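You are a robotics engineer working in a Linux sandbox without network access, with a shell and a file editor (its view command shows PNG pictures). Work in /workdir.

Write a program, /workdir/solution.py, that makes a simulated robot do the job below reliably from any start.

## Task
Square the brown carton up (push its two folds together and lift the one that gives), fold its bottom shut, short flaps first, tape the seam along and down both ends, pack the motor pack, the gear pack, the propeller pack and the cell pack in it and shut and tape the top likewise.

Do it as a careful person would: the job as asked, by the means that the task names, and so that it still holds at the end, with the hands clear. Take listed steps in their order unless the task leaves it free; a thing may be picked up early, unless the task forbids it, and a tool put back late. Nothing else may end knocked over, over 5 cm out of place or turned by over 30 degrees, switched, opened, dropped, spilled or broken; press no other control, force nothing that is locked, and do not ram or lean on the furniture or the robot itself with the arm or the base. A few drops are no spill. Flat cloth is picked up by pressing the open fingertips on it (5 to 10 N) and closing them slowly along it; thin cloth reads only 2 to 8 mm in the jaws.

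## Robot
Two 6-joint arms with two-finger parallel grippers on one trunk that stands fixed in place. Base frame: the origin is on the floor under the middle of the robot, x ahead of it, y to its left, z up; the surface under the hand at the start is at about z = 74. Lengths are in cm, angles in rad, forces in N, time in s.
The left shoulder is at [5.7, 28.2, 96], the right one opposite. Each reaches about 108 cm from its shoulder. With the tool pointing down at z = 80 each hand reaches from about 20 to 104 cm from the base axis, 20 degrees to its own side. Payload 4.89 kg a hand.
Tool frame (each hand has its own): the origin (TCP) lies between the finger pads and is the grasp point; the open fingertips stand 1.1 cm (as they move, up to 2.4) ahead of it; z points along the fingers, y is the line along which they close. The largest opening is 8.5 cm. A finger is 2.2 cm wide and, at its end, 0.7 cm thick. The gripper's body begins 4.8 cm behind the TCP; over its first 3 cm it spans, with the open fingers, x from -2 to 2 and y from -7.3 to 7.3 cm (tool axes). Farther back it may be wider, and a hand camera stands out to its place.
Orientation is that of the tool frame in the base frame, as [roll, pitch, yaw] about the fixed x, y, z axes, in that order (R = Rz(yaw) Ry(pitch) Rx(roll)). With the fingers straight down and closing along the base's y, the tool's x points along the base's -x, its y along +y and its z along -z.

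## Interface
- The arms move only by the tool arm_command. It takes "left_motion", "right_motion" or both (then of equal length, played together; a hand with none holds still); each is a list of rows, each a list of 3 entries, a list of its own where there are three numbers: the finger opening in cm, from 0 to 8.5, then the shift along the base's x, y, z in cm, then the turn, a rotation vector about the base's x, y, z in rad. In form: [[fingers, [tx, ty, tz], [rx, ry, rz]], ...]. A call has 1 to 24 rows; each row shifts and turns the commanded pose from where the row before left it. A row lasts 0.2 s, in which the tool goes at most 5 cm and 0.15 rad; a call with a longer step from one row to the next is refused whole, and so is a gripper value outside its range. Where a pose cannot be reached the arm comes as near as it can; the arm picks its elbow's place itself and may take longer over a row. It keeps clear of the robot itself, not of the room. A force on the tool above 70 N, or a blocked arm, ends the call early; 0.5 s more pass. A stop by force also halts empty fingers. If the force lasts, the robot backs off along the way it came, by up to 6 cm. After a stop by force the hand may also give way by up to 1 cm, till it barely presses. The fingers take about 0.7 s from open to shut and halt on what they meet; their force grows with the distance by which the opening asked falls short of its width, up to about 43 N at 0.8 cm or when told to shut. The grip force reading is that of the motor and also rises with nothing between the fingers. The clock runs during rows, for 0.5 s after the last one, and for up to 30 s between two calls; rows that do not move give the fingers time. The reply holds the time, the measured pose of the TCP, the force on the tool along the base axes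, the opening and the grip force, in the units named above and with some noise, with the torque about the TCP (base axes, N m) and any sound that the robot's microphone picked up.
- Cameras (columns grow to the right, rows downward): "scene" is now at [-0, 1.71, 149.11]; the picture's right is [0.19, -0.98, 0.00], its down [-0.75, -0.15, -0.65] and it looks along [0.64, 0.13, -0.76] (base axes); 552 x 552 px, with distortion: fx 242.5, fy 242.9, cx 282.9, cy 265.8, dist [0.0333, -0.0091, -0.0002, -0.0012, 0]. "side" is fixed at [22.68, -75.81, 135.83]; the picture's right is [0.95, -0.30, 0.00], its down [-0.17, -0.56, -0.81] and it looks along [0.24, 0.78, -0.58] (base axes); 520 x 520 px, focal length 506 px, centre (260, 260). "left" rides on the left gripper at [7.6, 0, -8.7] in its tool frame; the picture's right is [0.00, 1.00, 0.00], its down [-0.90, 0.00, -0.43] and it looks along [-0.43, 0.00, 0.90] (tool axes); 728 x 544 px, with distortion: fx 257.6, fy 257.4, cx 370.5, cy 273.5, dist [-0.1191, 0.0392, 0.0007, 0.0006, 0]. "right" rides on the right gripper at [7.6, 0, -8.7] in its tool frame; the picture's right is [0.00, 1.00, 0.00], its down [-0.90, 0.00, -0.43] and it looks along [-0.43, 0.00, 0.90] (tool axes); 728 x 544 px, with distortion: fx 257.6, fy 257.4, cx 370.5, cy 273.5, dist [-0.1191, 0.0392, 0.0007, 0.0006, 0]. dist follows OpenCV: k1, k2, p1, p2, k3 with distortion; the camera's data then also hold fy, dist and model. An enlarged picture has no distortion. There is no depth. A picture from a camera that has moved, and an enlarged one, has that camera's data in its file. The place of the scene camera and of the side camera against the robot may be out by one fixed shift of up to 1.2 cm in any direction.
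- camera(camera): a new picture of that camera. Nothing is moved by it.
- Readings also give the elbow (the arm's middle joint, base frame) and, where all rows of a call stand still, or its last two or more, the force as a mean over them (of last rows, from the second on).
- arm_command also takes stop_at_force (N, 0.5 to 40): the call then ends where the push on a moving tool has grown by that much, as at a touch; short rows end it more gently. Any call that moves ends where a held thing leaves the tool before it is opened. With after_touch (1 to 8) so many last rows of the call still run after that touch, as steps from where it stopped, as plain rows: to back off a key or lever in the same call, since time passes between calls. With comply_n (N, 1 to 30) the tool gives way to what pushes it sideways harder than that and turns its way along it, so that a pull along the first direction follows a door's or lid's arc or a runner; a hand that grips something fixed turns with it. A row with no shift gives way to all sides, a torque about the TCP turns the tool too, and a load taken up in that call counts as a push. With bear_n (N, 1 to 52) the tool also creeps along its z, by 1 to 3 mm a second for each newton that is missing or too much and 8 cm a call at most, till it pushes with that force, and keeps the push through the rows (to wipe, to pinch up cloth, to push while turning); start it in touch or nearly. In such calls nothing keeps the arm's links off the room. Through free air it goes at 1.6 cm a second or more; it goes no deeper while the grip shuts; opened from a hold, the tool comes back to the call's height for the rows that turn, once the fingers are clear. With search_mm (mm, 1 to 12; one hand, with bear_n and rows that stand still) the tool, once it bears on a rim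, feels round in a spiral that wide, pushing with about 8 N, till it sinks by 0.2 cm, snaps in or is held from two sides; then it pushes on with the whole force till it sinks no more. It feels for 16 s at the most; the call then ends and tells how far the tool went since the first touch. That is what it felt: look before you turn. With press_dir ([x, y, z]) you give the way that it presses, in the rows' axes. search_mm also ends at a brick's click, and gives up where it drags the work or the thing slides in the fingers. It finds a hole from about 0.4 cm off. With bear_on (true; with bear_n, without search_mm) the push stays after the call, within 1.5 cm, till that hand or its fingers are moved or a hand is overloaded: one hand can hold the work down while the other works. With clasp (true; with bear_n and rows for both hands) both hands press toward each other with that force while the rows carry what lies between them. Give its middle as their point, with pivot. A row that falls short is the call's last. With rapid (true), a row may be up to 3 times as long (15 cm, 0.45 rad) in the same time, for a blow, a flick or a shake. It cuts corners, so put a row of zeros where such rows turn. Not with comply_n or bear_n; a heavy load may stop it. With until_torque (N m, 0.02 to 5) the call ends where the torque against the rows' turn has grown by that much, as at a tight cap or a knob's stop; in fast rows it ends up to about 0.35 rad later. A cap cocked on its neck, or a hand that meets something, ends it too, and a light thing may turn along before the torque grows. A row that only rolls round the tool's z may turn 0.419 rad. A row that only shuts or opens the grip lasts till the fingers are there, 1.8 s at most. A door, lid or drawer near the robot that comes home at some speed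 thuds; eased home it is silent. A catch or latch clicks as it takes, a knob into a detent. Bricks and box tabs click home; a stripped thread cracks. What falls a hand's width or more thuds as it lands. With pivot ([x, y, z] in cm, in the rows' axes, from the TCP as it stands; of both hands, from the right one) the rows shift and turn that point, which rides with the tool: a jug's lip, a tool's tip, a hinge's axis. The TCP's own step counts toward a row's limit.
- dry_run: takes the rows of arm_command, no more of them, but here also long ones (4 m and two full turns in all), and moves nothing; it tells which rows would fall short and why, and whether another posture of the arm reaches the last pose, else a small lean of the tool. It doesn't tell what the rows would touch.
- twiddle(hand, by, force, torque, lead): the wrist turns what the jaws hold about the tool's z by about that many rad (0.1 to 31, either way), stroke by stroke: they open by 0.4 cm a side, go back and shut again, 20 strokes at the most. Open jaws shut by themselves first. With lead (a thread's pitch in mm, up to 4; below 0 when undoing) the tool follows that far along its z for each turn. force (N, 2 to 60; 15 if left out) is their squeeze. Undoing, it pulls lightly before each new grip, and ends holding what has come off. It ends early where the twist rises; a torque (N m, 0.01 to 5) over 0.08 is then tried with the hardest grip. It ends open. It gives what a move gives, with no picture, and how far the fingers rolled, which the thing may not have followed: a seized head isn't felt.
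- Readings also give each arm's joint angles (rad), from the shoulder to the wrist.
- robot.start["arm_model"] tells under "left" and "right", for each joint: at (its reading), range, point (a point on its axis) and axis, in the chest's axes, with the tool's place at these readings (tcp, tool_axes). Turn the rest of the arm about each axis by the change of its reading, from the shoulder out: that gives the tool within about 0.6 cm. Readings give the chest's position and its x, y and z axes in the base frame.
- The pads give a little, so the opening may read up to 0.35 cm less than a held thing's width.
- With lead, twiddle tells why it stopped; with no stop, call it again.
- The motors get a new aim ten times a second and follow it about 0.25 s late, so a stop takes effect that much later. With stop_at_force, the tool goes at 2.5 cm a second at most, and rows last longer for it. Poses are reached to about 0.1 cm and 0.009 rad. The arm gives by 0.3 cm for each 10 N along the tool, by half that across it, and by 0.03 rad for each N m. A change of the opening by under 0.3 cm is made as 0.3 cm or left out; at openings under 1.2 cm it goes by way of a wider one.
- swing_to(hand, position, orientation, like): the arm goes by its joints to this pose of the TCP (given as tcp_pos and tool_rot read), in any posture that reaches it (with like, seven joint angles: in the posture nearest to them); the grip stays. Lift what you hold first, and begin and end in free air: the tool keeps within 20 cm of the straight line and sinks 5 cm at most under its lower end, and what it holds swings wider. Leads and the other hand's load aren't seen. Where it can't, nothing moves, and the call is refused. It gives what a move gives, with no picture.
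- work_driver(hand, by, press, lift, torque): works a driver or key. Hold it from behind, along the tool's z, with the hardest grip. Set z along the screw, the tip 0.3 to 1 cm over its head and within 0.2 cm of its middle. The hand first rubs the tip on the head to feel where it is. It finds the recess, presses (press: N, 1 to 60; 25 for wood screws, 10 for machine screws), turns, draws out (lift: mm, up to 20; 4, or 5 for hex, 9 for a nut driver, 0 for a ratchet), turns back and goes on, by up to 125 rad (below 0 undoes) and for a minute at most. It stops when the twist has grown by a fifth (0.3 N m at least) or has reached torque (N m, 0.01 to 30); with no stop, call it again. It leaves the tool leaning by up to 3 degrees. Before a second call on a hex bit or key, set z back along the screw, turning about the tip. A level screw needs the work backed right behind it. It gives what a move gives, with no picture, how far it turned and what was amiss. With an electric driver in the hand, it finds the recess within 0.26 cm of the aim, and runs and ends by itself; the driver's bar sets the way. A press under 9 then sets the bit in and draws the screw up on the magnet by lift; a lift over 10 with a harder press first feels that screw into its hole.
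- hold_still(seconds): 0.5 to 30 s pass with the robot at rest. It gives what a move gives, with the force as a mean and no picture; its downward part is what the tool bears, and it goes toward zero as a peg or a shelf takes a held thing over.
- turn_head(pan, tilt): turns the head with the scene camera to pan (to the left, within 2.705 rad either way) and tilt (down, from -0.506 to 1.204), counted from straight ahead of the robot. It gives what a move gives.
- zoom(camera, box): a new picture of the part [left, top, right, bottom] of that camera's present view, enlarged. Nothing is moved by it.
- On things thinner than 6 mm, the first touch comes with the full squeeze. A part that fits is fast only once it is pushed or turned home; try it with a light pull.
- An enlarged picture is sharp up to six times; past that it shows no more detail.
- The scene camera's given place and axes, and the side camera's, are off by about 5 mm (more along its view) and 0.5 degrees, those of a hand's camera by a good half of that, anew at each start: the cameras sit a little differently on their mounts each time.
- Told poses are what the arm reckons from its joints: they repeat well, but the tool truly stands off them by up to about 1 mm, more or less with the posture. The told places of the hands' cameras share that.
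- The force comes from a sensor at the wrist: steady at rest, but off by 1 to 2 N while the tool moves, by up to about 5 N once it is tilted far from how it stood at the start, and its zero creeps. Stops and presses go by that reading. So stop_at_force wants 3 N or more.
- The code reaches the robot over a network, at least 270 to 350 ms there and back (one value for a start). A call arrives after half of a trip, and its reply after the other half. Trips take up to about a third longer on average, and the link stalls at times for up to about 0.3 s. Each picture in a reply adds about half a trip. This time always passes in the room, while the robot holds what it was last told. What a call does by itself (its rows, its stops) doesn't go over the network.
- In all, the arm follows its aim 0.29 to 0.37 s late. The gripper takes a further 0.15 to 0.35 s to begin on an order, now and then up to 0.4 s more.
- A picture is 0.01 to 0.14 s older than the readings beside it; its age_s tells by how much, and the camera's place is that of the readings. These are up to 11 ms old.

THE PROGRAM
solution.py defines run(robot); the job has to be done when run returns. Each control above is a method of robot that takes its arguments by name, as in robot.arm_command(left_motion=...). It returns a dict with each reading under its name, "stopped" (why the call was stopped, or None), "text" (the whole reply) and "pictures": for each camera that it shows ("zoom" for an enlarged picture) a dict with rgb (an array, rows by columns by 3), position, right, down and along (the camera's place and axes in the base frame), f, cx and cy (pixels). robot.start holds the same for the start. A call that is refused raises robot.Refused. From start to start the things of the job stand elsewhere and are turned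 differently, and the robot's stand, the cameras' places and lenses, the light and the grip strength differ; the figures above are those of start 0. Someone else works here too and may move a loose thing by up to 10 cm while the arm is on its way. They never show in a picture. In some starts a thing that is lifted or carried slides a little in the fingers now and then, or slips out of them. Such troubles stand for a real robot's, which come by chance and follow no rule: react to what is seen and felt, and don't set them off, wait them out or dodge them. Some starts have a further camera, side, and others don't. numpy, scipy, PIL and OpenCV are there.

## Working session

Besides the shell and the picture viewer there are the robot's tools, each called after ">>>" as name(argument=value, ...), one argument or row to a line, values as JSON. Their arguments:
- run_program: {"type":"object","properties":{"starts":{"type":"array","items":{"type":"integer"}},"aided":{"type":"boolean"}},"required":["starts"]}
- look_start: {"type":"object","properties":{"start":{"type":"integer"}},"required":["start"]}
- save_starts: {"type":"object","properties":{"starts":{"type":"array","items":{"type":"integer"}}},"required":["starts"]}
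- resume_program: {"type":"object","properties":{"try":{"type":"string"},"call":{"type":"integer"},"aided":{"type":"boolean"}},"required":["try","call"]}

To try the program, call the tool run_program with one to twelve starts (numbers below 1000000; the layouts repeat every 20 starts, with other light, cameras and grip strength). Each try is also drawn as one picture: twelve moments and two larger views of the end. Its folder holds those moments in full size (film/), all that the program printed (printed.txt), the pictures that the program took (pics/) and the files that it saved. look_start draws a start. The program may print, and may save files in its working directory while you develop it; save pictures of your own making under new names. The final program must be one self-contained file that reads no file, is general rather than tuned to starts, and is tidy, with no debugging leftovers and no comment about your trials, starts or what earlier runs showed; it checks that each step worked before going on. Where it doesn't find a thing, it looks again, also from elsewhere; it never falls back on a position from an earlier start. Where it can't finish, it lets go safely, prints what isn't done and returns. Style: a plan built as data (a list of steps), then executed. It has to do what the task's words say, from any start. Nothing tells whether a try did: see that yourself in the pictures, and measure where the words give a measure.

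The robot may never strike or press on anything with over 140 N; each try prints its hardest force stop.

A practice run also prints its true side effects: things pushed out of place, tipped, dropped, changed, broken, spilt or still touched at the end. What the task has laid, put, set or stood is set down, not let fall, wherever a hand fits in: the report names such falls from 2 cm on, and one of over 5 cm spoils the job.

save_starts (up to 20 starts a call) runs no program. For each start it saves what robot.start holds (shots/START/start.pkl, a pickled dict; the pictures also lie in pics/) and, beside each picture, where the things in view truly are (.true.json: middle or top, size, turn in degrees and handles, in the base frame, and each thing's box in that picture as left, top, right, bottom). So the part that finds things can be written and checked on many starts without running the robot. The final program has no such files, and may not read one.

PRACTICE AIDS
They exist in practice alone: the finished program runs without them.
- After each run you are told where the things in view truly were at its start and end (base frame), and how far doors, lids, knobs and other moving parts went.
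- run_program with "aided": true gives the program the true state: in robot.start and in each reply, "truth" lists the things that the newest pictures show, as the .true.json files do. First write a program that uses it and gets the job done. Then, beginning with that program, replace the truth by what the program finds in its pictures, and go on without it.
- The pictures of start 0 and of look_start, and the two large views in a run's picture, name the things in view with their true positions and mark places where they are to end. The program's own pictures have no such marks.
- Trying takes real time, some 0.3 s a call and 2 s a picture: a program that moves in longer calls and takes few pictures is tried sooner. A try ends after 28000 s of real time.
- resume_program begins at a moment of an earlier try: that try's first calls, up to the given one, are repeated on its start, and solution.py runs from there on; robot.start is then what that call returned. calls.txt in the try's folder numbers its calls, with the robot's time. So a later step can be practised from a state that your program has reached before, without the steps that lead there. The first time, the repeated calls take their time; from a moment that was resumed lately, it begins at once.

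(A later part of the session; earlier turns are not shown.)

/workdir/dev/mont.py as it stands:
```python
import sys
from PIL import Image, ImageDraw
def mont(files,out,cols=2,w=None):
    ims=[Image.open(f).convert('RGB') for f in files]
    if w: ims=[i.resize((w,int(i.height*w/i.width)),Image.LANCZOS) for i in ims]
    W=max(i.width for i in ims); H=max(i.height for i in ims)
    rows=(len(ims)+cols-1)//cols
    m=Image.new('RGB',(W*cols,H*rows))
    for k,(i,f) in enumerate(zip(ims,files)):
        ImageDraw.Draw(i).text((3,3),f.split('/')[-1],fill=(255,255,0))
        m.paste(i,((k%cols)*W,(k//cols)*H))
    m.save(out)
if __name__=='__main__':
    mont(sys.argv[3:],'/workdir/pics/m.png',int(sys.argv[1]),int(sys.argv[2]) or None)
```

```bash
cd /workdir; ls; ls src dev; wc -l src/*; cat src/a_core.py
```

```text
dev
pics
runs
shots
solution.py
src
start0
dev:
cam.py
e1.py
e10.py
e11.py
e12.py
e13.py
e14.py
e15.py
e16.py
e17.py
e18.py
e19.py
e2.py
e20.py
e21.py
e22.py
e23.py
e24.py
e25.py
e26.py
e27.py
e28.py
e29.py
e3.py
e4.py
e5.py
e6.py
e7.py
e8.py
e9.py
ik.py
kin.py
last.sh
lay0.pkl
lay1.pkl
lay10.pkl
lay11.pkl
lay12.pkl
lay13.pkl
lay14.pkl
lay15.pkl
lay16.pkl
lay17.pkl
lay18.pkl
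lay19.pkl
lay2.pkl
lay3.pkl
lay4.pkl
lay5.pkl
lay6.pkl
lay7.pkl
lay8.pkl
lay9.pkl
lib0.py
model.py
mont.py
t1.py
t2.py
t3.py
t4.py
t5.py
t6.py
topdown.py
vis.py

src:
a_core.py
b_sight.py
c_ways.py
  395 src/a_core.py
  230 src/b_sight.py
  192 src/c_ways.py
  817 total
"""Square up a flat carton, tape its bottom shut, pack it, and tape its top shut.

Lengths are in cm and forces in N, in the robot's base frame. Angles are in degrees, those
of the joints in rad. A pose is a 4 x 4 matrix. A key is a hand's pose with its finger
opening. A leg gives keys to one hand or to both, which then pass them together.
"""
import math

import cv2
import numpy as np
from scipy.spatial.transform import Rotation

HANDS = ("left", "right")
X, Y, Z = np.eye(3)
TABLE = 74.0


class Failure(Exception):
    """A step did not work and cannot be put right."""


# ------------------------------------------------------------------ geometry

def sin(degrees):
    return math.sin(math.radians(degrees))


def cos(degrees):
    return math.cos(math.radians(degrees))


def vec(*values):
    return np.array(values, float)


def unit(v):
    return v / np.linalg.norm(v, axis=-1, keepdims=True)


def dot(a, b):
    return (a * b).sum(-1)


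def cross(a, b):
    return a[..., [1, 2, 0]] * b[..., [2, 0, 1]] - a[..., [2, 0, 1]] * b[..., [1, 2, 0]]


def shift(x=0.0, y=0.0, z=0.0):
    pose = np.eye(4)
    pose[:3, 3] = x, y, z
    return pose


def spin(axis, degrees):
    """The pose that is turned about "x", "y" or "z"."""
    i, j = {"x": (1, 2), "y": (2, 0), "z": (0, 1)}[axis]
    pose = np.eye(4)
    pose[i, i] = pose[j, j] = cos(degrees)
    pose[j, i], pose[i, j] = sin(degrees), -sin(degrees)
    return pose


def place(x, y, yaw):
    """A level pose on the table."""
    return shift(x, y, TABLE) @ spin("z", yaw)


def yaw_of(pose):
    return math.degrees(math.atan2(pose[1, 0], pose[0, 0]))


def spot_of(pose):
    return vec(pose[0, 3], pose[1, 3], yaw_of(pose))


def carried(pose, points):
    return points @ pose[:3, :3].T + pose[:3, 3]


def difference(start, end):
    """The shift and the rotation vector that lead from one pose to another."""
    return end[:3, 3] - start[:3, 3], Rotation.from_matrix(end[:3, :3] @ start[:3, :3].T).as_rotvec()


def moved(pose, by, turn):
    result = shift(*(pose[:3, 3] + by))
    result[:3, :3] = Rotation.from_rotvec(turn).as_matrix() @ pose[:3, :3]
    return result


def raised(key, height):
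    return shift(z=height) @ key[0], key[1]


def backed(key, distance):
    return key[0] @ shift(z=-distance), key[1]


def finger_reach(opening):
    """How far the fingertips stand ahead of the TCP."""
    return math.sqrt(5.7 ** 2 - (opening / 2 - 0.5) ** 2) - 3.28


def leaning(bearing, lean):
    """Fingers down, with the camera toward the bearing and the hand leaning that way."""
    return spin("z", bearing) @ spin("y", lean) @ spin("x", 180)


def touching(frame, point, attitude, opening, x=0.0, y=0.0):
    """The key that puts the spot (x, y) of the fingertips on a point given in the frame."""
    return frame @ shift(*point) @ attitude @ shift(-x, -y, -finger_reach(opening)), opening


# ------------------------------------------------------------------ the arms' model

SIDE = {"left": -1, "right": 1}
UPPER_ARM, FOREARM, OFFSET, WRIST, TOOL = 42.5, 39.2, 13.4, 10.0, 24.2
JOINT_LOW = vec(-2.9, -0.7, 0.25, -1.05, 0.3, -2.95)
JOINT_HIGH = vec(2.9, 1.9, 2.75, 4.6, 2.84, 2.95)


def shoulder(hand):
    return vec(6, -42 * SIDE[hand], 96)


def arm_plane(hand, pan):
    """The level direction in which the arm points, and the one to which its links stand off."""
    ahead = np.stack([np.cos(pan), np.sin(pan), 0 * pan], -1)
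    return ahead, SIDE[hand] * cross(Z, ahead)


def joints_for(hand, poses):
    """Joint angles for tool poses; the elbow's angle goes below zero out of reach."""
    side, x, z = SIDE[hand], poses[:, :3, 0], poses[:, :3, 2]
    wrist = poses[:, :3, 3] - TOOL * z - shoulder(hand)
    pan = np.arctan2(wrist[:, 1], wrist[:, 0])
    pan -= side * np.arcsin(np.minimum(1, OFFSET / np.hypot(wrist[:, 0], wrist[:, 1])))
    ahead, aside = arm_plane(hand, pan)
    link = unit(side * cross(z, aside))
    out, up = dot(wrist - WRIST * link, ahead), (wrist - WRIST * link)[:, 2]
    stretch = (out ** 2 + up ** 2 - UPPER_ARM ** 2 - FOREARM ** 2) / (2 * UPPER_ARM * FOREARM)
    elbow = np.arccos(np.clip(stretch, -1, 1)) - np.maximum(0, stretch - 1)
    lift = np.arctan2(out, up) - np.arctan2(FOREARM * np.sin(elbow), UPPER_ARM + FOREARM * np.cos(elbow))
    pitch = (lift + elbow + np.arctan2(link[:, 2], dot(link, ahead)) + 1.34) % (2 * np.pi) - 1.34
    roll = side * np.arctan2(dot(cross(-link, x), z), dot(-link, x))
    return np.stack([side * pan, lift, elbow, pitch, np.arccos(np.clip(dot(z, aside), -1, 1)), roll], -1)


def skeleton(hand, joints):
    """The tool poses at these joint angles, and the arm's links as (from, to, radius, balls)."""
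    side = SIDE[hand]
    pan, lift, elbow, pitch, bend, roll = joints.T[:, :, None]
    ahead, aside = arm_plane(hand, side * pan[:, 0])
    base = shoulder(hand) + 0 * ahead
    middle = base + UPPER_ARM * (ahead * np.sin(lift) + Z * np.cos(lift))
    end = middle + FOREARM * (ahead * np.sin(lift + elbow) + Z * np.cos(lift + elbow))
    link = ahead * np.cos(pitch - lift - elbow) + Z * np.sin(pitch - lift - elbow)
    wrist = end + OFFSET * aside + WRIST * link
    z = aside * np.cos(bend) + side * cross(aside, link) * np.sin(bend)
    x = -link * np.cos(roll) - side * cross(z, link) * np.sin(roll)
    poses = np.tile(np.eye(4), (len(joints), 1, 1))
    poses[:, :3] = np.stack([x, cross(z, x), z, wrist + TOOL * z], -1)
    links = [(base - 12 * Z, base + 2 * Z, 8.0, 3),
             (base + 14 * aside, middle + 14 * aside, 6.0, 8),
             (middle + 2 * aside, end + aside, 4.5, 8),
             (end - aside, end + OFFSET * aside, 4.5, 3),
             (wrist - 5 * link, wrist, 4.5, 2),
             (wrist + 4 * z, wrist + 15.5 * z, 4.2, 4)]
    return poses, links


UPPER_BALLS = 11
WRIST_BALLS = 19
HAND_BALLS = np.array([[8.3, 0, -9.8, 2.3], [-3.4, 0, -10, 2.3], [0, 5.2, -8.5, 1.8], [0, -5.2, -8.5, 1.8],
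                       [0, 1.3, -4, 1.5], [0, -1.3, -4, 1.5], [0, 0.3, 0.3, 1.1], [0, -0.3, 0.3, 1.1]])
FINGER_SIGNS = vec(0, 0, 0, 0, 1, -1, 1, -1)
NO_LOAD = np.zeros((0, 4))


def balls_of(hand, joints, openings, load):
    """Centres and radii of balls that cover the arm, its hand and what the hand holds."""
    poses, links = skeleton(hand, joints)
    centres = [a[:, None] + (b - a)[:, None] * np.linspace(0, 1, n)[:, None] for a, b, _, n in links]
    radii = [np.full(n, radius) for _, _, radius, n in links]
    local = np.tile(np.vstack([HAND_BALLS, load])[:, :3], (len(joints), 1, 1))
    local[:, :len(HAND_BALLS), 1] += np.outer(openings / 2, FINGER_SIGNS)
    centres.append(local @ poses[:, :3, :3].transpose(0, 2, 1) + poses[:, None, :3, 3])
    return np.concatenate(centres, 1), np.concatenate(radii + [HAND_BALLS[:, 3], load[:, 3]])


def gaps(centres, radii, other_centres, other_radii):
    """For each moment, the least gap between two sets of balls."""
    square = (dot(centres, centres)[:, :, None] + dot(other_centres, other_centres)[:, None]
              - 2 * centres @ other_centres.transpose(0, 2, 1))
    return (np.sqrt(np.abs(square)) - radii[:, None] - other_radii).min((1, 2))


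# ------------------------------------------------------------------ room to move

def solid(frame, faces):
    """A convex body, from its faces (outward normal, a point on it) in a frame."""
    normals = unit(np.array([normal for normal, _ in faces], float)) @ frame[:3, :3].T
    return normals, dot(normals, carried(frame, np.array([point for _, point in faces], float)))


def block(frame, length, width, height):
    return solid(frame, [(s * axis, s * axis * size / 2) for s in (1, -1) for axis, size in ((X, length), (Y, width))]
                 + [(Z, Z * height)])


def distance_to(bodies, points):
    return np.min([(points @ normals.T - offsets).max(-1) for normals, offsets in bodies], 0)


ROBOT_BODY = [block(shift(0, 0, 0), 34, 130, 80), block(shift(-4, 0, 0), 20, 16, 160)]


def clearance(joints, openings, loads, bodies):
    """For each moment, the least room that both arms have, with 20 cm counted for a rad of a joint."""
    room, balls = [], {}
    for hand in HANDS:
        centres, radii = balls[hand] = balls_of(hand, joints[hand], openings[hand], loads[hand])
        lower, lower_radii = centres[:, WRIST_BALLS:], radii[WRIST_BALLS:]
        bulky = lower_radii > 1.2
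        room += [20 * np.minimum(joints[hand] - JOINT_LOW, JOINT_HIGH - joints[hand]).min(1),
                 gaps(lower, lower_radii, centres[:, :UPPER_BALLS], radii[:UPPER_BALLS]) - 1,
                 (distance_to(bodies + ROBOT_BODY, lower) - lower_radii).min(1),
                 (lower[:, bulky, 2] - lower_radii[bulky] - TABLE).min(1) + 1.5]
    room.append(gaps(*balls["left"], *balls["right"]))
    return np.array(room)


def moments(legs, keys):
    """Both hands' keys at each key of the legs; a hand without keys stays where it is."""
    keys, track = dict(keys), {hand: [] for hand in HANDS}
    for leg in legs:
        for i in range(max(map(len, leg.values()))):
            keys.update({hand: way[min(i, len(way) - 1)] for hand, way in leg.items()})
            for hand in HANDS:
                track[hand].append(keys[hand])
    return track


def room_along(legs, keys, bodies, loads=None):
    """The room along legs that begin from the keys, as one number for each kind of limit."""
    track = moments(legs, keys)
    joints = {hand: joints_for(hand, np.array([pose for pose, _ in track[hand]])) for hand in HANDS}
    openings = {hand: np.array([opening for _, opening in track[hand]], float) for hand in HANDS}
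    return clearance(joints, openings, {hand: (loads or {}).get(hand, NO_LOAD) for hand in HANDS}, bodies).min(1)


def merit(room):
    """Scarce room weighs heavily, plenty of it hardly counts."""
    return -np.log(np.exp(-np.maximum(room, -50) / 1.5).sum() + 0.02) * 1.5


def search(room_of, usual, spread, rounds=8, batch=40):
    """Settings near the usual ones that leave the most room, and the least room they leave."""
    rng = np.random.default_rng(0)
    usual, spread = np.array(usual, float), np.array(spread, float)
    tried, middle, width = [], usual, spread
    for _ in range(rounds):
        for settings in [middle, *(middle + width * rng.normal(size=(batch, len(usual))))]:
            settings = np.clip(settings, usual - 2 * spread, usual + 2 * spread)
            room = room_of(*settings)
            tried.append((merit(room) - 0.1 * (((settings - usual) / spread) ** 2).sum(), room.min(), settings))
        tried.sort(key=lambda entry: -entry[0])
        best = np.array([settings for _, _, settings in tried[:8]])
        middle, width = best.mean(0), best.std(0) * 1.2 + 0.04 * spread
    return tried[0][2], tried[0][1]


# ------------------------------------------------------------------ moving

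class Arms:
    """Moves the hands through keys and keeps the newest readings."""

    def __init__(self, robot):
        self.robot, self.reading, self.sounds = robot, robot.start, []
        self.keys = {hand: (self.pose(hand), min(8.5, max(0.0, self.width(hand)))) for hand in HANDS}
        self.loads = {hand: NO_LOAD for hand in HANDS}

    def pose(self, hand):
        pose = shift(*self.reading[hand + "_tcp_pos"])
        pose[:3, :3] = Rotation.from_euler("xyz", self.reading[hand + "_tool_rot"]).as_matrix()
        return pose

    def width(self, hand):
        return self.reading[hand + "_gripper_width"]

    def force(self, hand):
        return np.array(self.reading[hand + "_wrist_force"], float)

    def take(self, reading):
        self.reading = reading
        for line in reading["text"].splitlines():
            if line.startswith("heard:"):
                self.sounds += line[6:].replace(",", " ").split()

    def resume_from_reading(self, hands):
        for hand in hands:
            self.keys[hand] = self.pose(hand), self.keys[hand][1]

    def rows_for(self, leg, step, turn):
        """The leg cut into keys that lie at most a step and a turn apart."""
        rows, last = {hand: [] for hand in leg}, {hand: self.keys[hand] for hand in leg}
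        for i in range(max(map(len, leg.values()))):
            goal = {hand: way[min(i, len(way) - 1)] for hand, way in leg.items()}
            ways = {hand: difference(last[hand][0], goal[hand][0]) for hand in leg}
            count = max(1, *(math.ceil(max(np.linalg.norm(by) / step, np.linalg.norm(about) / turn) - 1e-6)
                             for by, about in ways.values()))
            for hand, (by, about) in ways.items():
                rows[hand] += [(moved(last[hand][0], by * k / count, about * k / count), goal[hand][1])
                               for k in range(1, count + 1)]
            last = goal
        return rows

    def follow(self, leg, step=3.0, turn=0.12, **options):
        """Plays a leg in straight lines. Tells whether it was stopped by a touch that was asked for."""
        rows = self.rows_for(leg, step, turn)
        done, total = 0, len(rows[next(iter(leg))])
        while done < total:
            motions = {}
            for hand in leg:
                motions[hand + "_motion"] = motion = []
                for key in rows[hand][done:done + 24]:
                    by, about = difference(self.keys[hand][0], key[0])
                    by, about = by / max(1, np.linalg.norm(by) / 4.99), about / max(1, np.linalg.norm(about) / 0.149)
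                    motion.append([float(key[1]), by.tolist(), about.tolist()])
                    self.keys[hand] = moved(self.keys[hand][0], by, about), key[1]
            self.take(self.robot.arm_command(**motions, **options))
            stopped = self.reading["stopped"]
            if not stopped:
                done += 24
                continue
            self.resume_from_reading(leg)
            if "left the tool" in stopped:
                if any(len(self.loads[hand]) and self.width(hand) < 1 for hand in leg):
                    raise Dropped("what the hand held has slipped out")
                done += int(stopped.split()[3])
            elif "stop_at_force" in options:
                return True
            else:
                raise Failure("a move was " + stopped)
        for hand in leg:
            by, about = difference(self.keys[hand][0], self.pose(hand))
            if np.linalg.norm(by) > 2.0 or np.linalg.norm(about) > 0.15:
                self.resume_from_reading(leg)
                raise Failure(f"the {hand} hand fell short of its way")
        return False

    def grip(self, hand, opening):
        self.follow({hand: [(self.keys[hand][0], opening)]})

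    def room_on(self, stops, openings, bodies):
        """The joint angles along straight ways from stop to stop, and the room at each of them."""
        counts = [int(max(np.abs(stops[hand][i + 1] - stops[hand][i]).max() for hand in HANDS) / 0.06) + 1
                  for i in range(len(stops["left"]) - 1)]
        joints = {hand: np.vstack([np.linspace(a, b, n + 1)[1:] for a, b, n in zip(stops[hand], stops[hand][1:], counts)])
                  for hand in HANDS}
        openings = {hand: np.full(sum(counts), openings[hand]) for hand in HANDS}
        return joints, clearance(joints, openings, self.loads, bodies).min(0)

    def travel(self, goals, bodies, step=4.5, turn=0.14):
        """Takes hands through free air to their goal keys, by a detour where one is needed."""
        rng = np.random.default_rng(1)
        ends = {hand: joints_for(hand, np.array([self.keys[hand][0], goals.get(hand, self.keys[hand])[0]]))
                for hand in HANDS}
        openings = {hand: goals.get(hand, self.keys[hand])[1] for hand in HANDS}
        at_ends = clearance(ends, {hand: np.full(2, openings[hand]) for hand in HANDS}, self.loads, bodies).min(0)
        best = None
        for attempt in range(600):
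            stops = {hand: list(ends[hand]) for hand in HANDS}
            for share in () if attempt == 0 else (0.5,) if attempt < 120 else (0.2, 0.8):
                for hand in HANDS:
                    via = ends[hand][0] + (ends[hand][1] - ends[hand][0]) * (share + rng.uniform(-0.2, 0.2))
                    detour = rng.normal([0, -0.15, 0, 0, 0, 0], 0.2) * rng.uniform(0.2, 1 + attempt / 300)
                    stops[hand].insert(-1, via + detour * (hand in goals))
            joints, room = self.room_on(stops, openings, bodies)
            gone = np.arange(len(room))
            wanted = np.minimum(3.0, np.minimum(at_ends[0] + 0.25 * gone, at_ends[1] + 0.25 * gone[::-1]) - 0.3)
            cost = len(room) + 40 * max(0, (wanted - room).max())
            if (room > np.minimum(wanted, 0.7)).all() and (best is None or cost < best[0]):
                best = cost, joints, cost == len(room)
            if best and (attempt == 0 and best[2] or attempt in (119, 299)):
                break
        if best is None:
            raise Failure("no free way for the arms")
        self.follow({hand: [(pose, openings[hand]) for pose in skeleton(hand, best[1][hand])[0]] for hand in goals},
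                    step, turn)
        self.resume_from_reading(goals)


class Dropped(Failure):
    """What a hand held has left it."""
```

```bash
cd /workdir; cat src/b_sight.py
```

```text
# ------------------------------------------------------------------ sight

DIRECTIONS = 12
COLOURS = ("brown", "other", "pale", "dark", "red", "orange", "green", "blue")
WOOD = vec(0.80, 0.68, 0.50)


def ramp(value, low, high):
    return np.clip((value - low) / (high - low), 0, 1)


def colour_maps(rgb):
    """How well each pixel fits each of COLOURS, with the table's wood as the reference colour."""
    hue, sat, value = cv2.split(cv2.cvtColor(rgb, cv2.COLOR_RGB2HSV))
    wood = (abs(hue - 33) < 14) & (abs(sat - 0.4) < 0.24) & (value > 0.45)
    if wood.mean() > 0.03:
        rgb = rgb * (WOOD / np.median(rgb[wood], 0)).astype(np.float32)
    hue, sat, value = cv2.split(cv2.cvtColor(rgb, cv2.COLOR_RGB2HSV))

    def near(middle, width):
        return ramp(abs((hue - middle + 180) % 360 - 180), width + 6, width)

    brown = near(34, 11) * ramp(sat, 0.18, 0.27) * ramp(sat, 0.72, 0.6) * ramp(value, 0.42, 0.56)
    lit = ramp(value, 0.12, 0.22)
    return [brown, 1 - brown, ramp(sat, 0.3, 0.18) * ramp(value, 0.55, 0.7), ramp(sat, 0.4, 0.25) * ramp(value, 0.7, 0.5),
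            near(355, 15) * ramp(sat, 0.2, 0.45) * lit, near(27, 10) * ramp(sat, 0.52, 0.68) * lit,
            near(145, 32) * ramp(sat, 0.08, 0.3) * lit, near(218, 18) * ramp(sat, 0.2, 0.45) * lit]


def edge_maps(rgb):
    """The strength of edges, from 0 to 1, for each direction in which they may run."""
    shade = np.log(cv2.GaussianBlur(rgb, (0, 0), 1.0) + 0.06)
    shade += 1.5 * (shade - shade.mean(-1, keepdims=True))
    gx, gy = cv2.Sobel(shade, -1, 1, 0), cv2.Sobel(shade, -1, 0, 1)
    xx, xy, yy = dot(gx, gx), dot(gx, gy), dot(gy, gy)
    noise = 3 * np.median(np.sqrt(xx + yy)) + 0.05
    maps = []
    for angle in np.arange(DIRECTIONS) * 180 / DIRECTIONS:
        along = np.abs(xx * cos(angle) ** 2 + yy * sin(angle) ** 2 + xy * sin(2 * angle))
        strength = np.maximum(0, np.sqrt(np.abs(xx + yy - along)) - 1.5 * np.sqrt(along))
        maps.append(strength / (strength + noise))
    return maps


class View:
    """A picture without distortion, and what may be read from it."""

    def __init__(self, picture, hidden=(), on_hand=False):
        self.position = np.array(picture["position"], float)
        self.axes = np.array([picture[name] for name in ("right", "down", "along")], float)
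        self.f, self.cx, self.cy = picture["f"], picture["cx"], picture["cy"]
        rgb = np.ascontiguousarray(picture["rgb"])
        if picture.get("dist") is not None:
            ideal, real = (np.array([[self.f, 0, self.cx], [0, fy, self.cy], [0, 0, 1]])
                           for fy in (self.f, picture.get("fy", self.f)))
            rgb = cv2.undistort(rgb, real, np.array(picture["dist"], float), None, ideal)
        self.rgb = rgb.astype(np.float32) / 255
        self.open = cv2.erode((rgb.max(-1) > 0).astype(np.uint8), np.ones((5, 5)), borderValue=0)
        if on_hand:
            self.open[max(0, int(self.cy + 0.14 * self.f)):] = 0
        for *centre, radius in hidden:
            right, down, depth = self.axes @ (centre - self.position)
            if depth > 2 * radius:
                middle = int(self.cx + self.f * right / depth), int(self.cy + self.f * down / depth)
                cv2.circle(self.open, middle, int(self.f * radius / depth), 0, -1)
        self.edges, self.colours = edge_maps(self.rgb), colour_maps(self.rgb)

    def pixels(self, points):
        local = (points - self.position) @ self.axes.T
        return self.f * local[..., :2] / np.maximum(local[..., 2:], 1) + (self.cx, self.cy)

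    def sheet(self, slack):
        """All maps, one below the other, widened by so many pixels."""
        maps = self.edges + self.colours
        if slack >= 1:
            kernel = np.ones((2 * int(slack) + 1,) * 2)
            maps = [cv2.GaussianBlur(cv2.dilate(m, kernel) if i < DIRECTIONS else m, (0, 0), slack / 2)
                    for i, m in enumerate(maps)]
        return np.vstack(maps).astype(np.float32)


class Look:
    """How a thing looks: marks on its edges and coloured patches, in its own frame on the table."""

    def __init__(self):
        self.marks = np.zeros((0, 14), np.float32)

    def add(self, points, tangents, faces, kind, weight):
        rows = np.zeros((len(points), 14), np.float32)
        rows[:, :3], rows[:, 3:6], rows[:, 6:12], rows[:, 12], rows[:, 13] = \
            points, tangents, np.ravel(faces), kind, weight / len(points)
        self.marks = np.vstack([self.marks, rows])
        return self

    def line(self, start, end, weight=1.0, faces=(Z, Z), count=8):
        start, end = vec(*start), vec(*end)
        points = start + np.outer((np.arange(count) + 0.5) / count, end - start)
        return self.add(points, unit(end - start), faces, -1, weight)

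    def outline(self, corners, weight=1.0, count=8):
        for start, end in zip(corners, corners[1:] + corners[:1]):
            self.line(start, end, weight, count=count)
        return self

    def circle(self, middle, radius, weight=1.0):
        return self.add(ring(middle, radius), cross(Z, ring((0, 0, 0), 1)), (Z, Z), -1, weight)

    def box(self, length, width, bottom, top, x=0.0, rim=1.0, rest=1.0, skew=0.0, count=8):
        """The edges of a box. Each of them shows where one of its two faces does."""
        corners = [vec(sx * length / 2 + x, sy * width / 2, 0) for sx, sy in ((1, -1), (1, 1), (-1, 1), (-1, -1))]
        low, high, normals = Z * bottom, Z * top + X * skew, [X, Y, -X, -Y]
        for i, normal in enumerate(normals):
            start, end = corners[i], corners[(i + 1) % 4]
            self.line(start + high, end + high, rim, count=count)
            self.line(start + low, end + low, rest, (normal, normal), count)
            self.line(start + low, start + high, rest * min(1, (top - bottom) / width), (normal, normals[i - 1]), count)
        return self

    def patch(self, colour, points, weight=1.0):
        return self.add(np.array(points, float), X, (Z, Z), COLOURS.index(colour), weight)

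    def evidence(self, view, sheet, spots):
        """For each spot (x, y, yaw): how well the marks in view fit, and their weight."""
        spots = spots.astype(np.float32)
        c, s = np.cos(np.radians(spots[:, 2])), np.sin(np.radians(spots[:, 2]))
        turns = np.stack([c, -s, 0 * c, s, c, 0 * c, 0 * c, 0 * c, 0 * c + 1], -1).reshape(-1, 3, 3)
        origins = (np.column_stack([spots[:, :2], 0 * c + TABLE]) - view.position).astype(np.float32)
        axes, (points, tangents, face, other_face) = view.axes.astype(np.float32), np.split(self.marks[:, :12].T, 4)
        x, y, depth = (axes @ turns @ points + (origins @ axes.T)[:, :, None]).transpose(1, 0, 2)
        tx, ty, tz = (axes @ turns @ tangents).transpose(1, 0, 2)
        x, y = x / np.maximum(depth, 1), y / np.maximum(depth, 1)
        direction = np.rint(np.arctan2(ty - y * tz, tx - x * tz) * (DIRECTIONS / np.pi)).astype(np.int32) % DIRECTIONS
        layer = np.where(self.marks[:, 12] < 0, direction, DIRECTIONS + self.marks[:, 12])
        height, width = view.open.shape
        u, v = np.clip(view.cx + view.f * x, 0, width - 1), np.clip(view.cy + view.f * y, 0, height - 1)
        eye = -(origins[:, None] @ turns)[:, 0]
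        facing = np.maximum(*(eye @ normal - (points * normal).sum(0) for normal in (face, other_face))) > 0.1 * depth
        weights = self.marks[:, 13] * (facing & (depth > 1) & (view.open[v.astype(np.int32), u.astype(np.int32)] > 0))
        values = cv2.remap(sheet, u.astype(np.float32), (v + layer * height).astype(np.float32), cv2.INTER_LINEAR)
        return np.array([(values * weights).sum(1), weights.sum(1)])

    def fit(self, views, spots, slack):
        """The evidence of all views at each spot, forgiving so many cm."""
        total = np.zeros((2, len(spots)))
        for view in views:
            distance = np.linalg.norm(vec(*spots[:, :2].mean(0), TABLE) - view.position)
            sheet = view.sheet(min(slack * view.f / distance, 20))
            for i in range(0, len(spots), 8000):
                total[:, i:i + 8000] += self.evidence(view, sheet, spots[i:i + 8000])
        return total

    def find(self, views, around, reach, swing, step):
        """The best pose within reach and swing of a spot (x, y, yaw), and its fit from 0 to 1."""
        radius = np.linalg.norm(self.marks[:, :2], axis=1).mean()
        cell = vec(step, step, min(15.0, math.degrees(step / radius)))
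        spots = around + lattice(*np.round(vec(reach, reach, swing) / cell)) * cell
        for keep in (60, 30, 12, 6, 4, 3, 2, 1):
            fitting, seen = self.fit(views, spots, cell[0] / 2)
            order = np.argsort(0.35 * seen - fitting)[:keep]
            if cell[0] < 0.06 or keep == 1:
                best = order[0]
                return place(*spots[best]), fitting[best] / max(seen[best], 0.5 * self.marks[:, 13].sum())
            cell /= 2
            spots = np.unique((spots[order, None] + lattice(2, 2, 2) * cell).reshape(-1, 3).round(4), axis=0)


def lattice(*counts):
    return np.stack(np.meshgrid(*(np.arange(-n, n + 1) for n in counts)), -1).reshape(-1, len(counts))


def ring(middle, radius, count=16):
    return vec(*middle) + radius * np.array([[cos(a), sin(a), 0] for a in np.arange(count) * 360 / count])


def grid(xs, ys, z):
    return [(x, y, z) for x in xs for y in ys]


def corners_of(length, width, z):
    return [(sx * length / 2, sy * width / 2, z) for sx, sy in ((1, -1), (1, 1), (-1, 1), (-1, -1))]


def flat_carton_look():
    """Its x points from the fold that gives to the fold that stays; the slots lie nearer to that one."""
    look = Look().line((18, -12, 0.7), (18, 12, 0.7), 1.5).line((-18, -12, 1.25), (-18, 12, 1.25), 1.5)
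    for side in (1, -1):
        look.line((-18, side * 12.1, 1.25), (3, side * 12.1, 1.25)).line((3, side * 12, 1.25), (18, side * 12, 0.7))
        look.line((3, side * 5, 1.25), (3, side * 12, 1.25), count=4)
    return look.patch("brown", grid((-16, -6, 6, 16), (-10, 0, 10), 1) + grid((-20, 20), (-10, 0, 10), 0), 4)


def tray_look():
    look = Look().outline(corners_of(19, 25, 1.4))
    look.patch("dark", grid((-8.3, 8.3), (-11, -5, 0, 5, 11), 0.8) + grid((-4, 0, 4), (-11.5, 11.5), 0.8), 3)
    return look.patch("brown", grid((-12, 12), (-10, 0, 10), 0) + grid((-6, 6), (-15, 15), 0), 3)


def leaflet_look():
    """Its origin is the middle of its front edge, and its x points to its back."""
    look = Look().outline([(0, -21, 0), (0, 21, 0), (13.4, 21, 26.5), (13.4, -21, 26.5)])
    look.patch("pale", [(13.4 * k, y, 26.5 * k) for k in (0.04, 0.44, 0.85) for y in (-20, -10, 0, 10, 20)], 3)
    return look.patch("brown", grid((-2,), (-18, -9, 0, 9, 18), 0), 2)


def table_edge_look():
    """Its origin lies on the table's edge, and its x points onto the table."""
    look, along = Look().line((0, -35, 0), (0, 35, 0), count=15), range(-35, 36, 5)
    return look.patch("brown", grid((2, 5, 10), along, 0), 1.5).patch("other", grid((-4, -8), along, 0))


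def gun_look():
    """Its origin lies under the handle, and its x points to the nose."""
    hub = (13.05, 2.65, 5.8)
    look = Look().circle(hub, 3.5, 2).circle(hub, 5.3).box(13, 2.2, 1.4, 4.4, x=0.6, rim=0.5, rest=0.5)
    look.patch("blue", ring(hub, 2.4)).patch("orange", ring(hub, 4.5))
    return look.patch("blue", grid(np.linspace(-5, 5, 8), (0,), 3.5), 2)


def pack_look(colour, length, width, height):
    top = 0.4 + height
    look = Look().box(length, width, 0.4, top, rest=0.4, count=5)
    border = grid(np.linspace(-0.4, 0.4, 5) * length, (0.15 - width / 2, width / 2 - 0.15), top)
    look.patch(colour, border + grid((0.15 - length / 2, length / 2 - 0.15), (-1.5, 0, 1.5), top), 5)
    return look.patch("pale", grid((-2, 0, 2), (-0.7, 0, 0.7), top), 1.5)


PACKS = {"motor pack": ("red", 7.5, 4.8, 3.0), "gear pack": ("blue", 8.5, 5.2, 2.6),
         "propeller pack": ("green", 8.0, 5.5, 2.4), "cell pack": ("orange", 6.2, 5.2, 3.2)}
```

```bash
cd /workdir; cat src/c_ways.py
```

```text
# ------------------------------------------------------------------ the hands' ways
#
# The carton's frame lies on the table under its middle, with x along its long walls, toward
# the left hand. The left hand works on the +x and +y sides, the right hand on the other two.

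END = {"left": 1, "right": -1}
HALF_LENGTH, HALF_WIDTH, BOARD, FLAP = 10.5, 7.5, 0.35, 7.5
SHORT_HINGE, LONG_HINGE = 4.2, 4.55
LYING, BOTTOM_UP, UPRIGHT = 7.85, 12.15, 4.73    # the height of the walls' middle
OPEN = 8.5


def squaring_legs(flat, lean):
    """The left hand backs the fold that stays; a finger of the right one lifts the fold that gives."""
    def left(x, z, tilt=0):
        return touching(flat, (x, 0, z), leaning(0, tilt), 6, -1.1)

    def right(x, z, yaw=0):
        attitude = spin("z", -yaw) @ spin("x", lean + (15 - lean) * yaw / 180) @ leaning(180, 0)
        return touching(flat, (x, -0.4, z), attitude, 7.5, -1.1, -3.75)

    def staying_fold(angle):
        return 18.1 - 15 * min(1, 1 - cos(angle))

    def giving_fold(angle, stays_at):
        below = 0.1 + 0.9 * np.clip(angle / 45 - 1, 0, 1)
        x = stays_at - 21.2 - 0.5 * sin(angle) - 15 * cos(angle) + min(0, below * cos(angle) / sin(angle))
        return x, 15 * sin(angle) - below

    lift = {"left": [], "right": []}
    for angle, squeeze, tilt, yaw in ((6, 0.8, 0, 0), (10, 0.65, 0, 0), (15, 0.5, 0, 0), (20, 0.35, 0, 0),
                                      (30, 0.2, 0, 0), (45, 0, 0, 0), (55, 0, 5, 0), (60, 0, 10, 30),
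                                      (65, 0, 15, 60), (70, 0, 20, 90), (80, 0, 28, 90), (90, 0, 35, 90),
                                      (98, 0, 43, 90), (110, 0, 45, 90)):
        height = 0.25 + 2.2 * sin(tilt)
        slope = height * cos(angle) / sin(angle) if tilt else 0
        x, z = giving_fold(angle, staying_fold(angle))
        lift["left"].append(left(staying_fold(angle) - squeeze - slope, height, tilt))
        lift["right"].append(right(x + squeeze, z, yaw))
    low = 0.25 + 0.65 * sin(lean)
    return {"above": {"left": [left(19.3, 9)], "right": [right(-19.3, 9)]},
            "down": {"left": [left(19.3, 0.25)], "right": [right(-19.3, low)]},
            "squeeze": {"left": [left(17.2, 0.25)], "right": [right(-17.2, low)]},
            "lift": {hand: keys[:5] for hand, keys in lift.items()},
            "raise": {hand: keys[5:] for hand, keys in lift.items()},
            "make room": {"left": [left(6.1, 2.5, 45), left(13, 9, 40), left(23, 18, 15)]},
            "overbend": {"right": [right(*giving_fold(*at), 90) for at in ((118, 4.5), (126, 6), (134, 8), (136, 10.8))]},
            "ease": {"right": [right(*giving_fold(angle, 10.5), 90) for angle in np.linspace(132, 96, 10)]
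                     + [right(-11, 16, 90), right(-15, 22, 90)]}}


def clasp_key(hand, body, gap, lean, swing):
    """Two fingertips at an end wall of the carton, whose body frame lies in the walls' middle."""
    attitude = spin("x", swing) @ leaning(90 - 90 * END[hand], lean)
    return touching(body, (END[hand] * (HALF_LENGTH + gap), 0, 0), attitude, 6, -1.1)


def carry_bodies(start, start_height, end, end_height, roll, lift):
    """The body frames through which the carton is lifted, rolled about its length and set down."""
    a, b = spot_of(start), spot_of(end)
    b[2] = a[2] + (b[2] - a[2] + 180) % 360 - 180
    height = lift + (14.5 if roll else start_height)
    return ([start @ shift(z=start_height)]
            + [place(*(a + (b - a) * k)) @ shift(z=height) @ spin("x", roll * k) for k in np.linspace(0, 1, 9)]
            + [end @ shift(z=end_height) @ spin("x", roll)])


def carry_legs(bodies, grips):
    """Each hand's grip is its lean off the end wall and its swing about the carton's length."""
    def both(*stations):
        return {hand: [clasp_key(hand, body, gap, *grips[hand]) for body, gap in stations] for hand in HANDS}

    def off(leg):
        return {hand: [backed(keys[0], 7)] for hand, keys in leg.items()}

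    return {"above": off(both((bodies[0], 4))), "beside": both((bodies[0], 4)), "clasp": both((bodies[0], 0)),
            "carry": both(*((body, 0) for body in bodies[1:])),
            "let go": both((bodies[-1], 1), (bodies[-1], 3)), "leave": off(both((bodies[-1], 3)))}


def short_flap_legs(carton, height, lean, yaw):
    """Both hands fold the short flaps; the open left hand ends with a finger on each."""
    hinges = carton @ shift(z=height + SHORT_HINGE)

    def point(hand, angle, radius, off, y):
        return END[hand] * (HALF_LENGTH - radius * sin(angle) + off * cos(angle)), y, radius * cos(angle) + off * sin(angle)

    def left(angle, off=0.2):
        return touching(hinges, point("left", angle, 6.25, off, 3), leaning(90, 12), OPEN, 1.1, OPEN / 2)

    def right(angle):
        off = 0.2 + 1.1 * abs(cos(angle + lean))
        return touching(hinges, point("right", angle, 5.2, off, -2), leaning(180 + yaw, lean), 0)

    return {"above": {"left": [raised(left(-18), 7)], "right": [raised(right(-18), 7)]},
            "down": {"left": [left(-18)], "right": [right(-18)]},
            "fold": {"left": [left(angle) for angle in (0, 14, 28, 42, 45, 55, 72)] + [left(90, -0.1)],
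                     "right": [right(angle) for angle in (0, 14, 28, 42, 66, 88, 92, 94)]},
            "leave": {"right": [backed(right(90), 4), raised(backed(right(90), 14), 4)]}}


def long_flap_legs(carton, height, right_lean, left_lean, yaw):
    """A flap is led round by its edge, pressed toward its hinge, so that the carton does not slide.

    The left hand keeps the short flaps down till the first long one covers them, and ends with
    a finger on each long flap.
    """
    hinges = carton @ shift(z=height + LONG_HINGE)

    def key(hand, angle, radius, lean, x=0.0, off=0.2):
        along, opening, bearing, finger = (-9, 7, 90 + yaw, -3.8) if hand == "left" else (6, 4, -90, 0)
        y = HALF_WIDTH - radius * sin(angle) + off * cos(angle)
        point = along, END[hand] * y, radius * cos(angle) + off * sin(angle)
        return touching(hinges, point, leaning(bearing, lean), opening, x, finger)

    def near(hand):
        return [key(hand, 0, 12, 25, off=3.5), key(hand, 0, 8.7, 25, off=1.1)]

    def by_edge(hand, lean):
        return [key(hand, angle, 7.71 - press, 25 + (lean - 25) * share) for angle, press, share in (
            (0, 0.35, 0), (6, 0.35, 0), (12, 0.35, 0), (20, 0.3, 0.1), (30, 0.25, 0.3), (40, 0.2, 0.6), (50, 0.1, 0.9))]

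    def by_face(hand, lean, radius):
        keys = [key(hand, angle, at, lean, 1.1) for angle, at in ((58, 6.2), (72, 3.1 + radius / 2), (85, radius))]
        return keys + [key(hand, 90, radius, lean, 1.1, -0.2)]

    short_hold = touching(hinges, (0, 3, 11), leaning(90, 12), OPEN, 1.1)
    pressed = by_face("right", right_lean, 4.5)[-1]
    return {"first above": {"right": near("right")[:1]},
            "first": {"right": near("right")[1:] + by_edge("right", right_lean)},
            "make room": {"left": [short_hold, near("left")[0]]},
            "first down": {"right": by_face("right", right_lean, 4.5)},
            "second": {"left": near("left")[1:] + by_edge("left", left_lean) + by_face("left", left_lean, 5.6)},
            "leave": {"right": [raised(pressed, 2), raised(backed(pressed, 8), 5)]}}


GUN_AXIS, ROLLER, ROLLER_RADIUS = 2.9, (23.55, -3.35), 1.2
GUN_BALLS = np.array([[-4.3, 0, GUN_AXIS, 1.9], [-1, 0, GUN_AXIS, 1.9], [19.5, -1, GUN_AXIS, 2.9], [23, -2.5, GUN_AXIS, 2.7]]
                     + [[*middle, 2.9] for middle in ring((13.05, 2.65, GUN_AXIS), 2.9, 6)])
TAPE_LEG = 5.8
WALL = HALF_LENGTH + BOARD / 2 + ROLLER_RADIUS


def gun_grasp(lean):
    """The hand's pose in the gun's frame: on the handle, close to the roll, leaning away from it."""
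    return shift(5.1 - 2.4 * sin(lean), 0, GUN_AXIS) @ leaning(180, lean)


def gun_load(grasp):
    return np.column_stack([carried(np.linalg.inv(grasp), GUN_BALLS[:, :3]), GUN_BALLS[:, 3]])


def taping_key(top, grasp, x, z, pitch):
    """The roller's axis at (x, z) of the carton's top frame, the handle so steeply ahead of it."""
    gun = top @ shift(x, 0, z) @ spin("y", pitch) @ spin("x", 90) @ shift(-ROLLER[0], -ROLLER[1], -GUN_AXIS)
    return gun @ grasp, 0.0


def lane_hold_key(top, lean, bearing):
    """The left hand on the flap beside the tape's lane."""
    return touching(top, (-2, 5.7, 0), leaning(90 + bearing, lean), 3, 1.1)


def taping_outline(top, grasp, pitches, hold):
    """The taping in a few keys, for planning."""
    first, middle, last = pitches
    rolling = [(14, 4, first - 8), (13, -TAPE_LEG, first), (WALL, 0.5, first), (5, 1.2, middle)]
    ending = [(-3, 1.2, middle), (-10.9, 1.2, last + 10), (-WALL, -0.3, last), (-WALL, -TAPE_LEG, last),
              (-WALL - 2, -TAPE_LEG, 53), (-WALL - 3, 4, 55)]
    return [{"right": [taping_key(top, grasp, *at) for at in rolling]}, {"left": [lane_hold_key(top, *hold)]},
            {"right": [taping_key(top, grasp, *at) for at in ending]}]


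def top_of(carton, height):
    return carton @ shift(z=height + LONG_HINGE + BOARD / 2)


def carton_corners(body, reach):
    """Points on the carton's outline, for flaps that reach so far along the body's y and z."""
    return carried(body, lattice(1, 1, 1) * vec(HALF_LENGTH + BOARD, *reach))


def gun_bodies(gun):
    roll = [(normal, normal * 5.3) for normal in ring((0, 0, 0), 1, 8)] + [(Z, Z * 5.8)]
    return [solid(gun @ shift(13.05, 2.65), roll), block(gun @ shift(1), 14, 3, 4.5), block(gun @ shift(21, -1.5), 8, 7, 5.6)]


def leaflet_body(leaflet):
    return solid(leaflet, [((-26.5, 0, 13.4), (0, 0, 0)), ((26.5, 0, 6), (20, 0, 0)), (Y, Y * 21), (-Y, -Y * 21),
                           (Z, Z * 26.5), (-X, (0, 0, 0))])
```

```bash
cd /workdir; wc -l dev/lib0.py dev/e1[2-9].py dev/e2[0-8].py; cat dev/e19.py; cat dev/vis.py; cat dev/last.sh
```

```text
  173 dev/lib0.py
   10 dev/e12.py
   28 dev/e13.py
   17 dev/e14.py
   17 dev/e15.py
   22 dev/e16.py
   23 dev/e17.py
   23 dev/e18.py
   29 dev/e19.py
    7 dev/e20.py
   11 dev/e21.py
   11 dev/e22.py
   11 dev/e23.py
   11 dev/e24.py
   12 dev/e25.py
   17 dev/e26.py
   18 dev/e27.py
   13 dev/e28.py
  453 total
def run(robot):
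    b=Bot(robot)
    u=az(49.7); v=np.cross(Z,u); c=V(50.25,-16.1,0); hz=TZ+12.15+4.55; C=c+Z*hz
    def fp(o,a,t,du,r,w,yaw=0,lift=0.2,fin=0,x=None):
        d=-o*sind(a)+Z*cosd(a); n=o*cosd(a)+Z*sind(a); R=rot(Z,yaw)@lean(o,t)
        return at(C+o*7.5+u*du+d*r+n*lift,R,w,(-1.1 if a+t<90 else 1.1) if x is None else x,fin*np.sign(R[:,1]@u)*(w/2+0.3))
    hold=lambda z:at(C+v*3+Z*z,lean(v,12),8.5,1.1)
    r0=7.71
    def fold(o,du,w,yaw,fin,rend):
        first=[fp(o,a,t,du,r0-d,w,yaw,0.2,fin,0) for a,d,t in ((0,-1,25),(0,0,25),(0,.35,25),(6,.35,25),(12,.35,25),(20,.3,27),(30,.25,30),(40,.2,35),(50,.1,40))]
        then=[fp(o,a,t,du,r,w,yaw,0.2,fin) for a,r,t in ((55,6.2,42),(70,(6.2+rend)/2,42),(85,rend,42),(90,rend,42))]
        return first,then
    f,t=fold(-v,6,4,0,0,4.5)
    b.path(right=[fp(-v,0,25,6,10,4,0,3,x=0),f[0]],step=2)
    b.path(right=f[1:],step=0.6)
    b.path(left=[hold(11),fp(v,0,25,-9,12,7,-30,0.2,-1,0)],step=3)
    b.path(right=t,step=0.8)
    b.by('right',V(0,0,-0.4))
    b.snap('scene',C,40)
    f,t=fold(v,-9,7,-30,-1,5.6)
    b.path(left=f[:1],step=2)
    b.path(left=f[1:]+t,step=0.7)
    b.by('left',V(0,0,-0.4))
    b.snap('scene',C,40)
    b.path(right=[fp(-v,90,30,6,0,4,0,12)])
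    b.snap('scene',C,40)
    b.go('right',V(62,-52,100),lean(-X,0),5)
    r=b.snap('right'); print(b.T.get('blue tape gun'))
    print(b.T['brown carton'] if 'brown carton' in b.T else b.T.keys())
import sys,json,glob,pickle,time
for f in('a_core','b_sight','c_ways'): exec(open(f'/workdir/src/{f}.py').read())
np.set_printoptions(precision=2,suppress=True,linewidth=220)
def truth(s):
    T={}
    for f in glob.glob(f'/workdir/shots/{s}/pics/*.true.json'):
        d=json.load(open(f)); L=d if isinstance(d,list) else d.get('things',d)
        for t in L: T[t['name']]=t
    return T
def true_spots(T):
    out={}
    for k,n,off,dy in(('brown carton','flat',(-7.5,0),180),('packing tray','tray',(0,0),0),('carton leaflet','leaflet',(-9.65,0),90),('blue tape gun','gun',(-9.45,-1.7),0),*[(p,p,(0,0),0) for p in PACKS]):
        if k in T: out[n]=spot_of(place(*T[k]['centre'][:2],T[k]['yaw']+dy)@shift(*off))
    return out
def draw(img,view,look,pose,col):
    for m in look.marks:
        u,v=view.pixels(carried(pose,m[:3])); cv2.circle(img,(int(round(u*16)),int(round(v*16))),14,col if m[12]<0 else (255,255,0),-1,cv2.LINE_AA,4)
def loadpic(f):
    c=json.load(open(f[:-4]+'.json')); c['rgb']=cv2.imread(f)[:,:,::-1].copy(); return c
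cd /workdir; d=$(ls -d runs/* | tail -1); echo $d; tail -${1:-6} $d/calls.txt | tr '\n' ';'; python3 dev/mont.py ${2:-2} ${3:-640} $d/pics/*zoom.png
```

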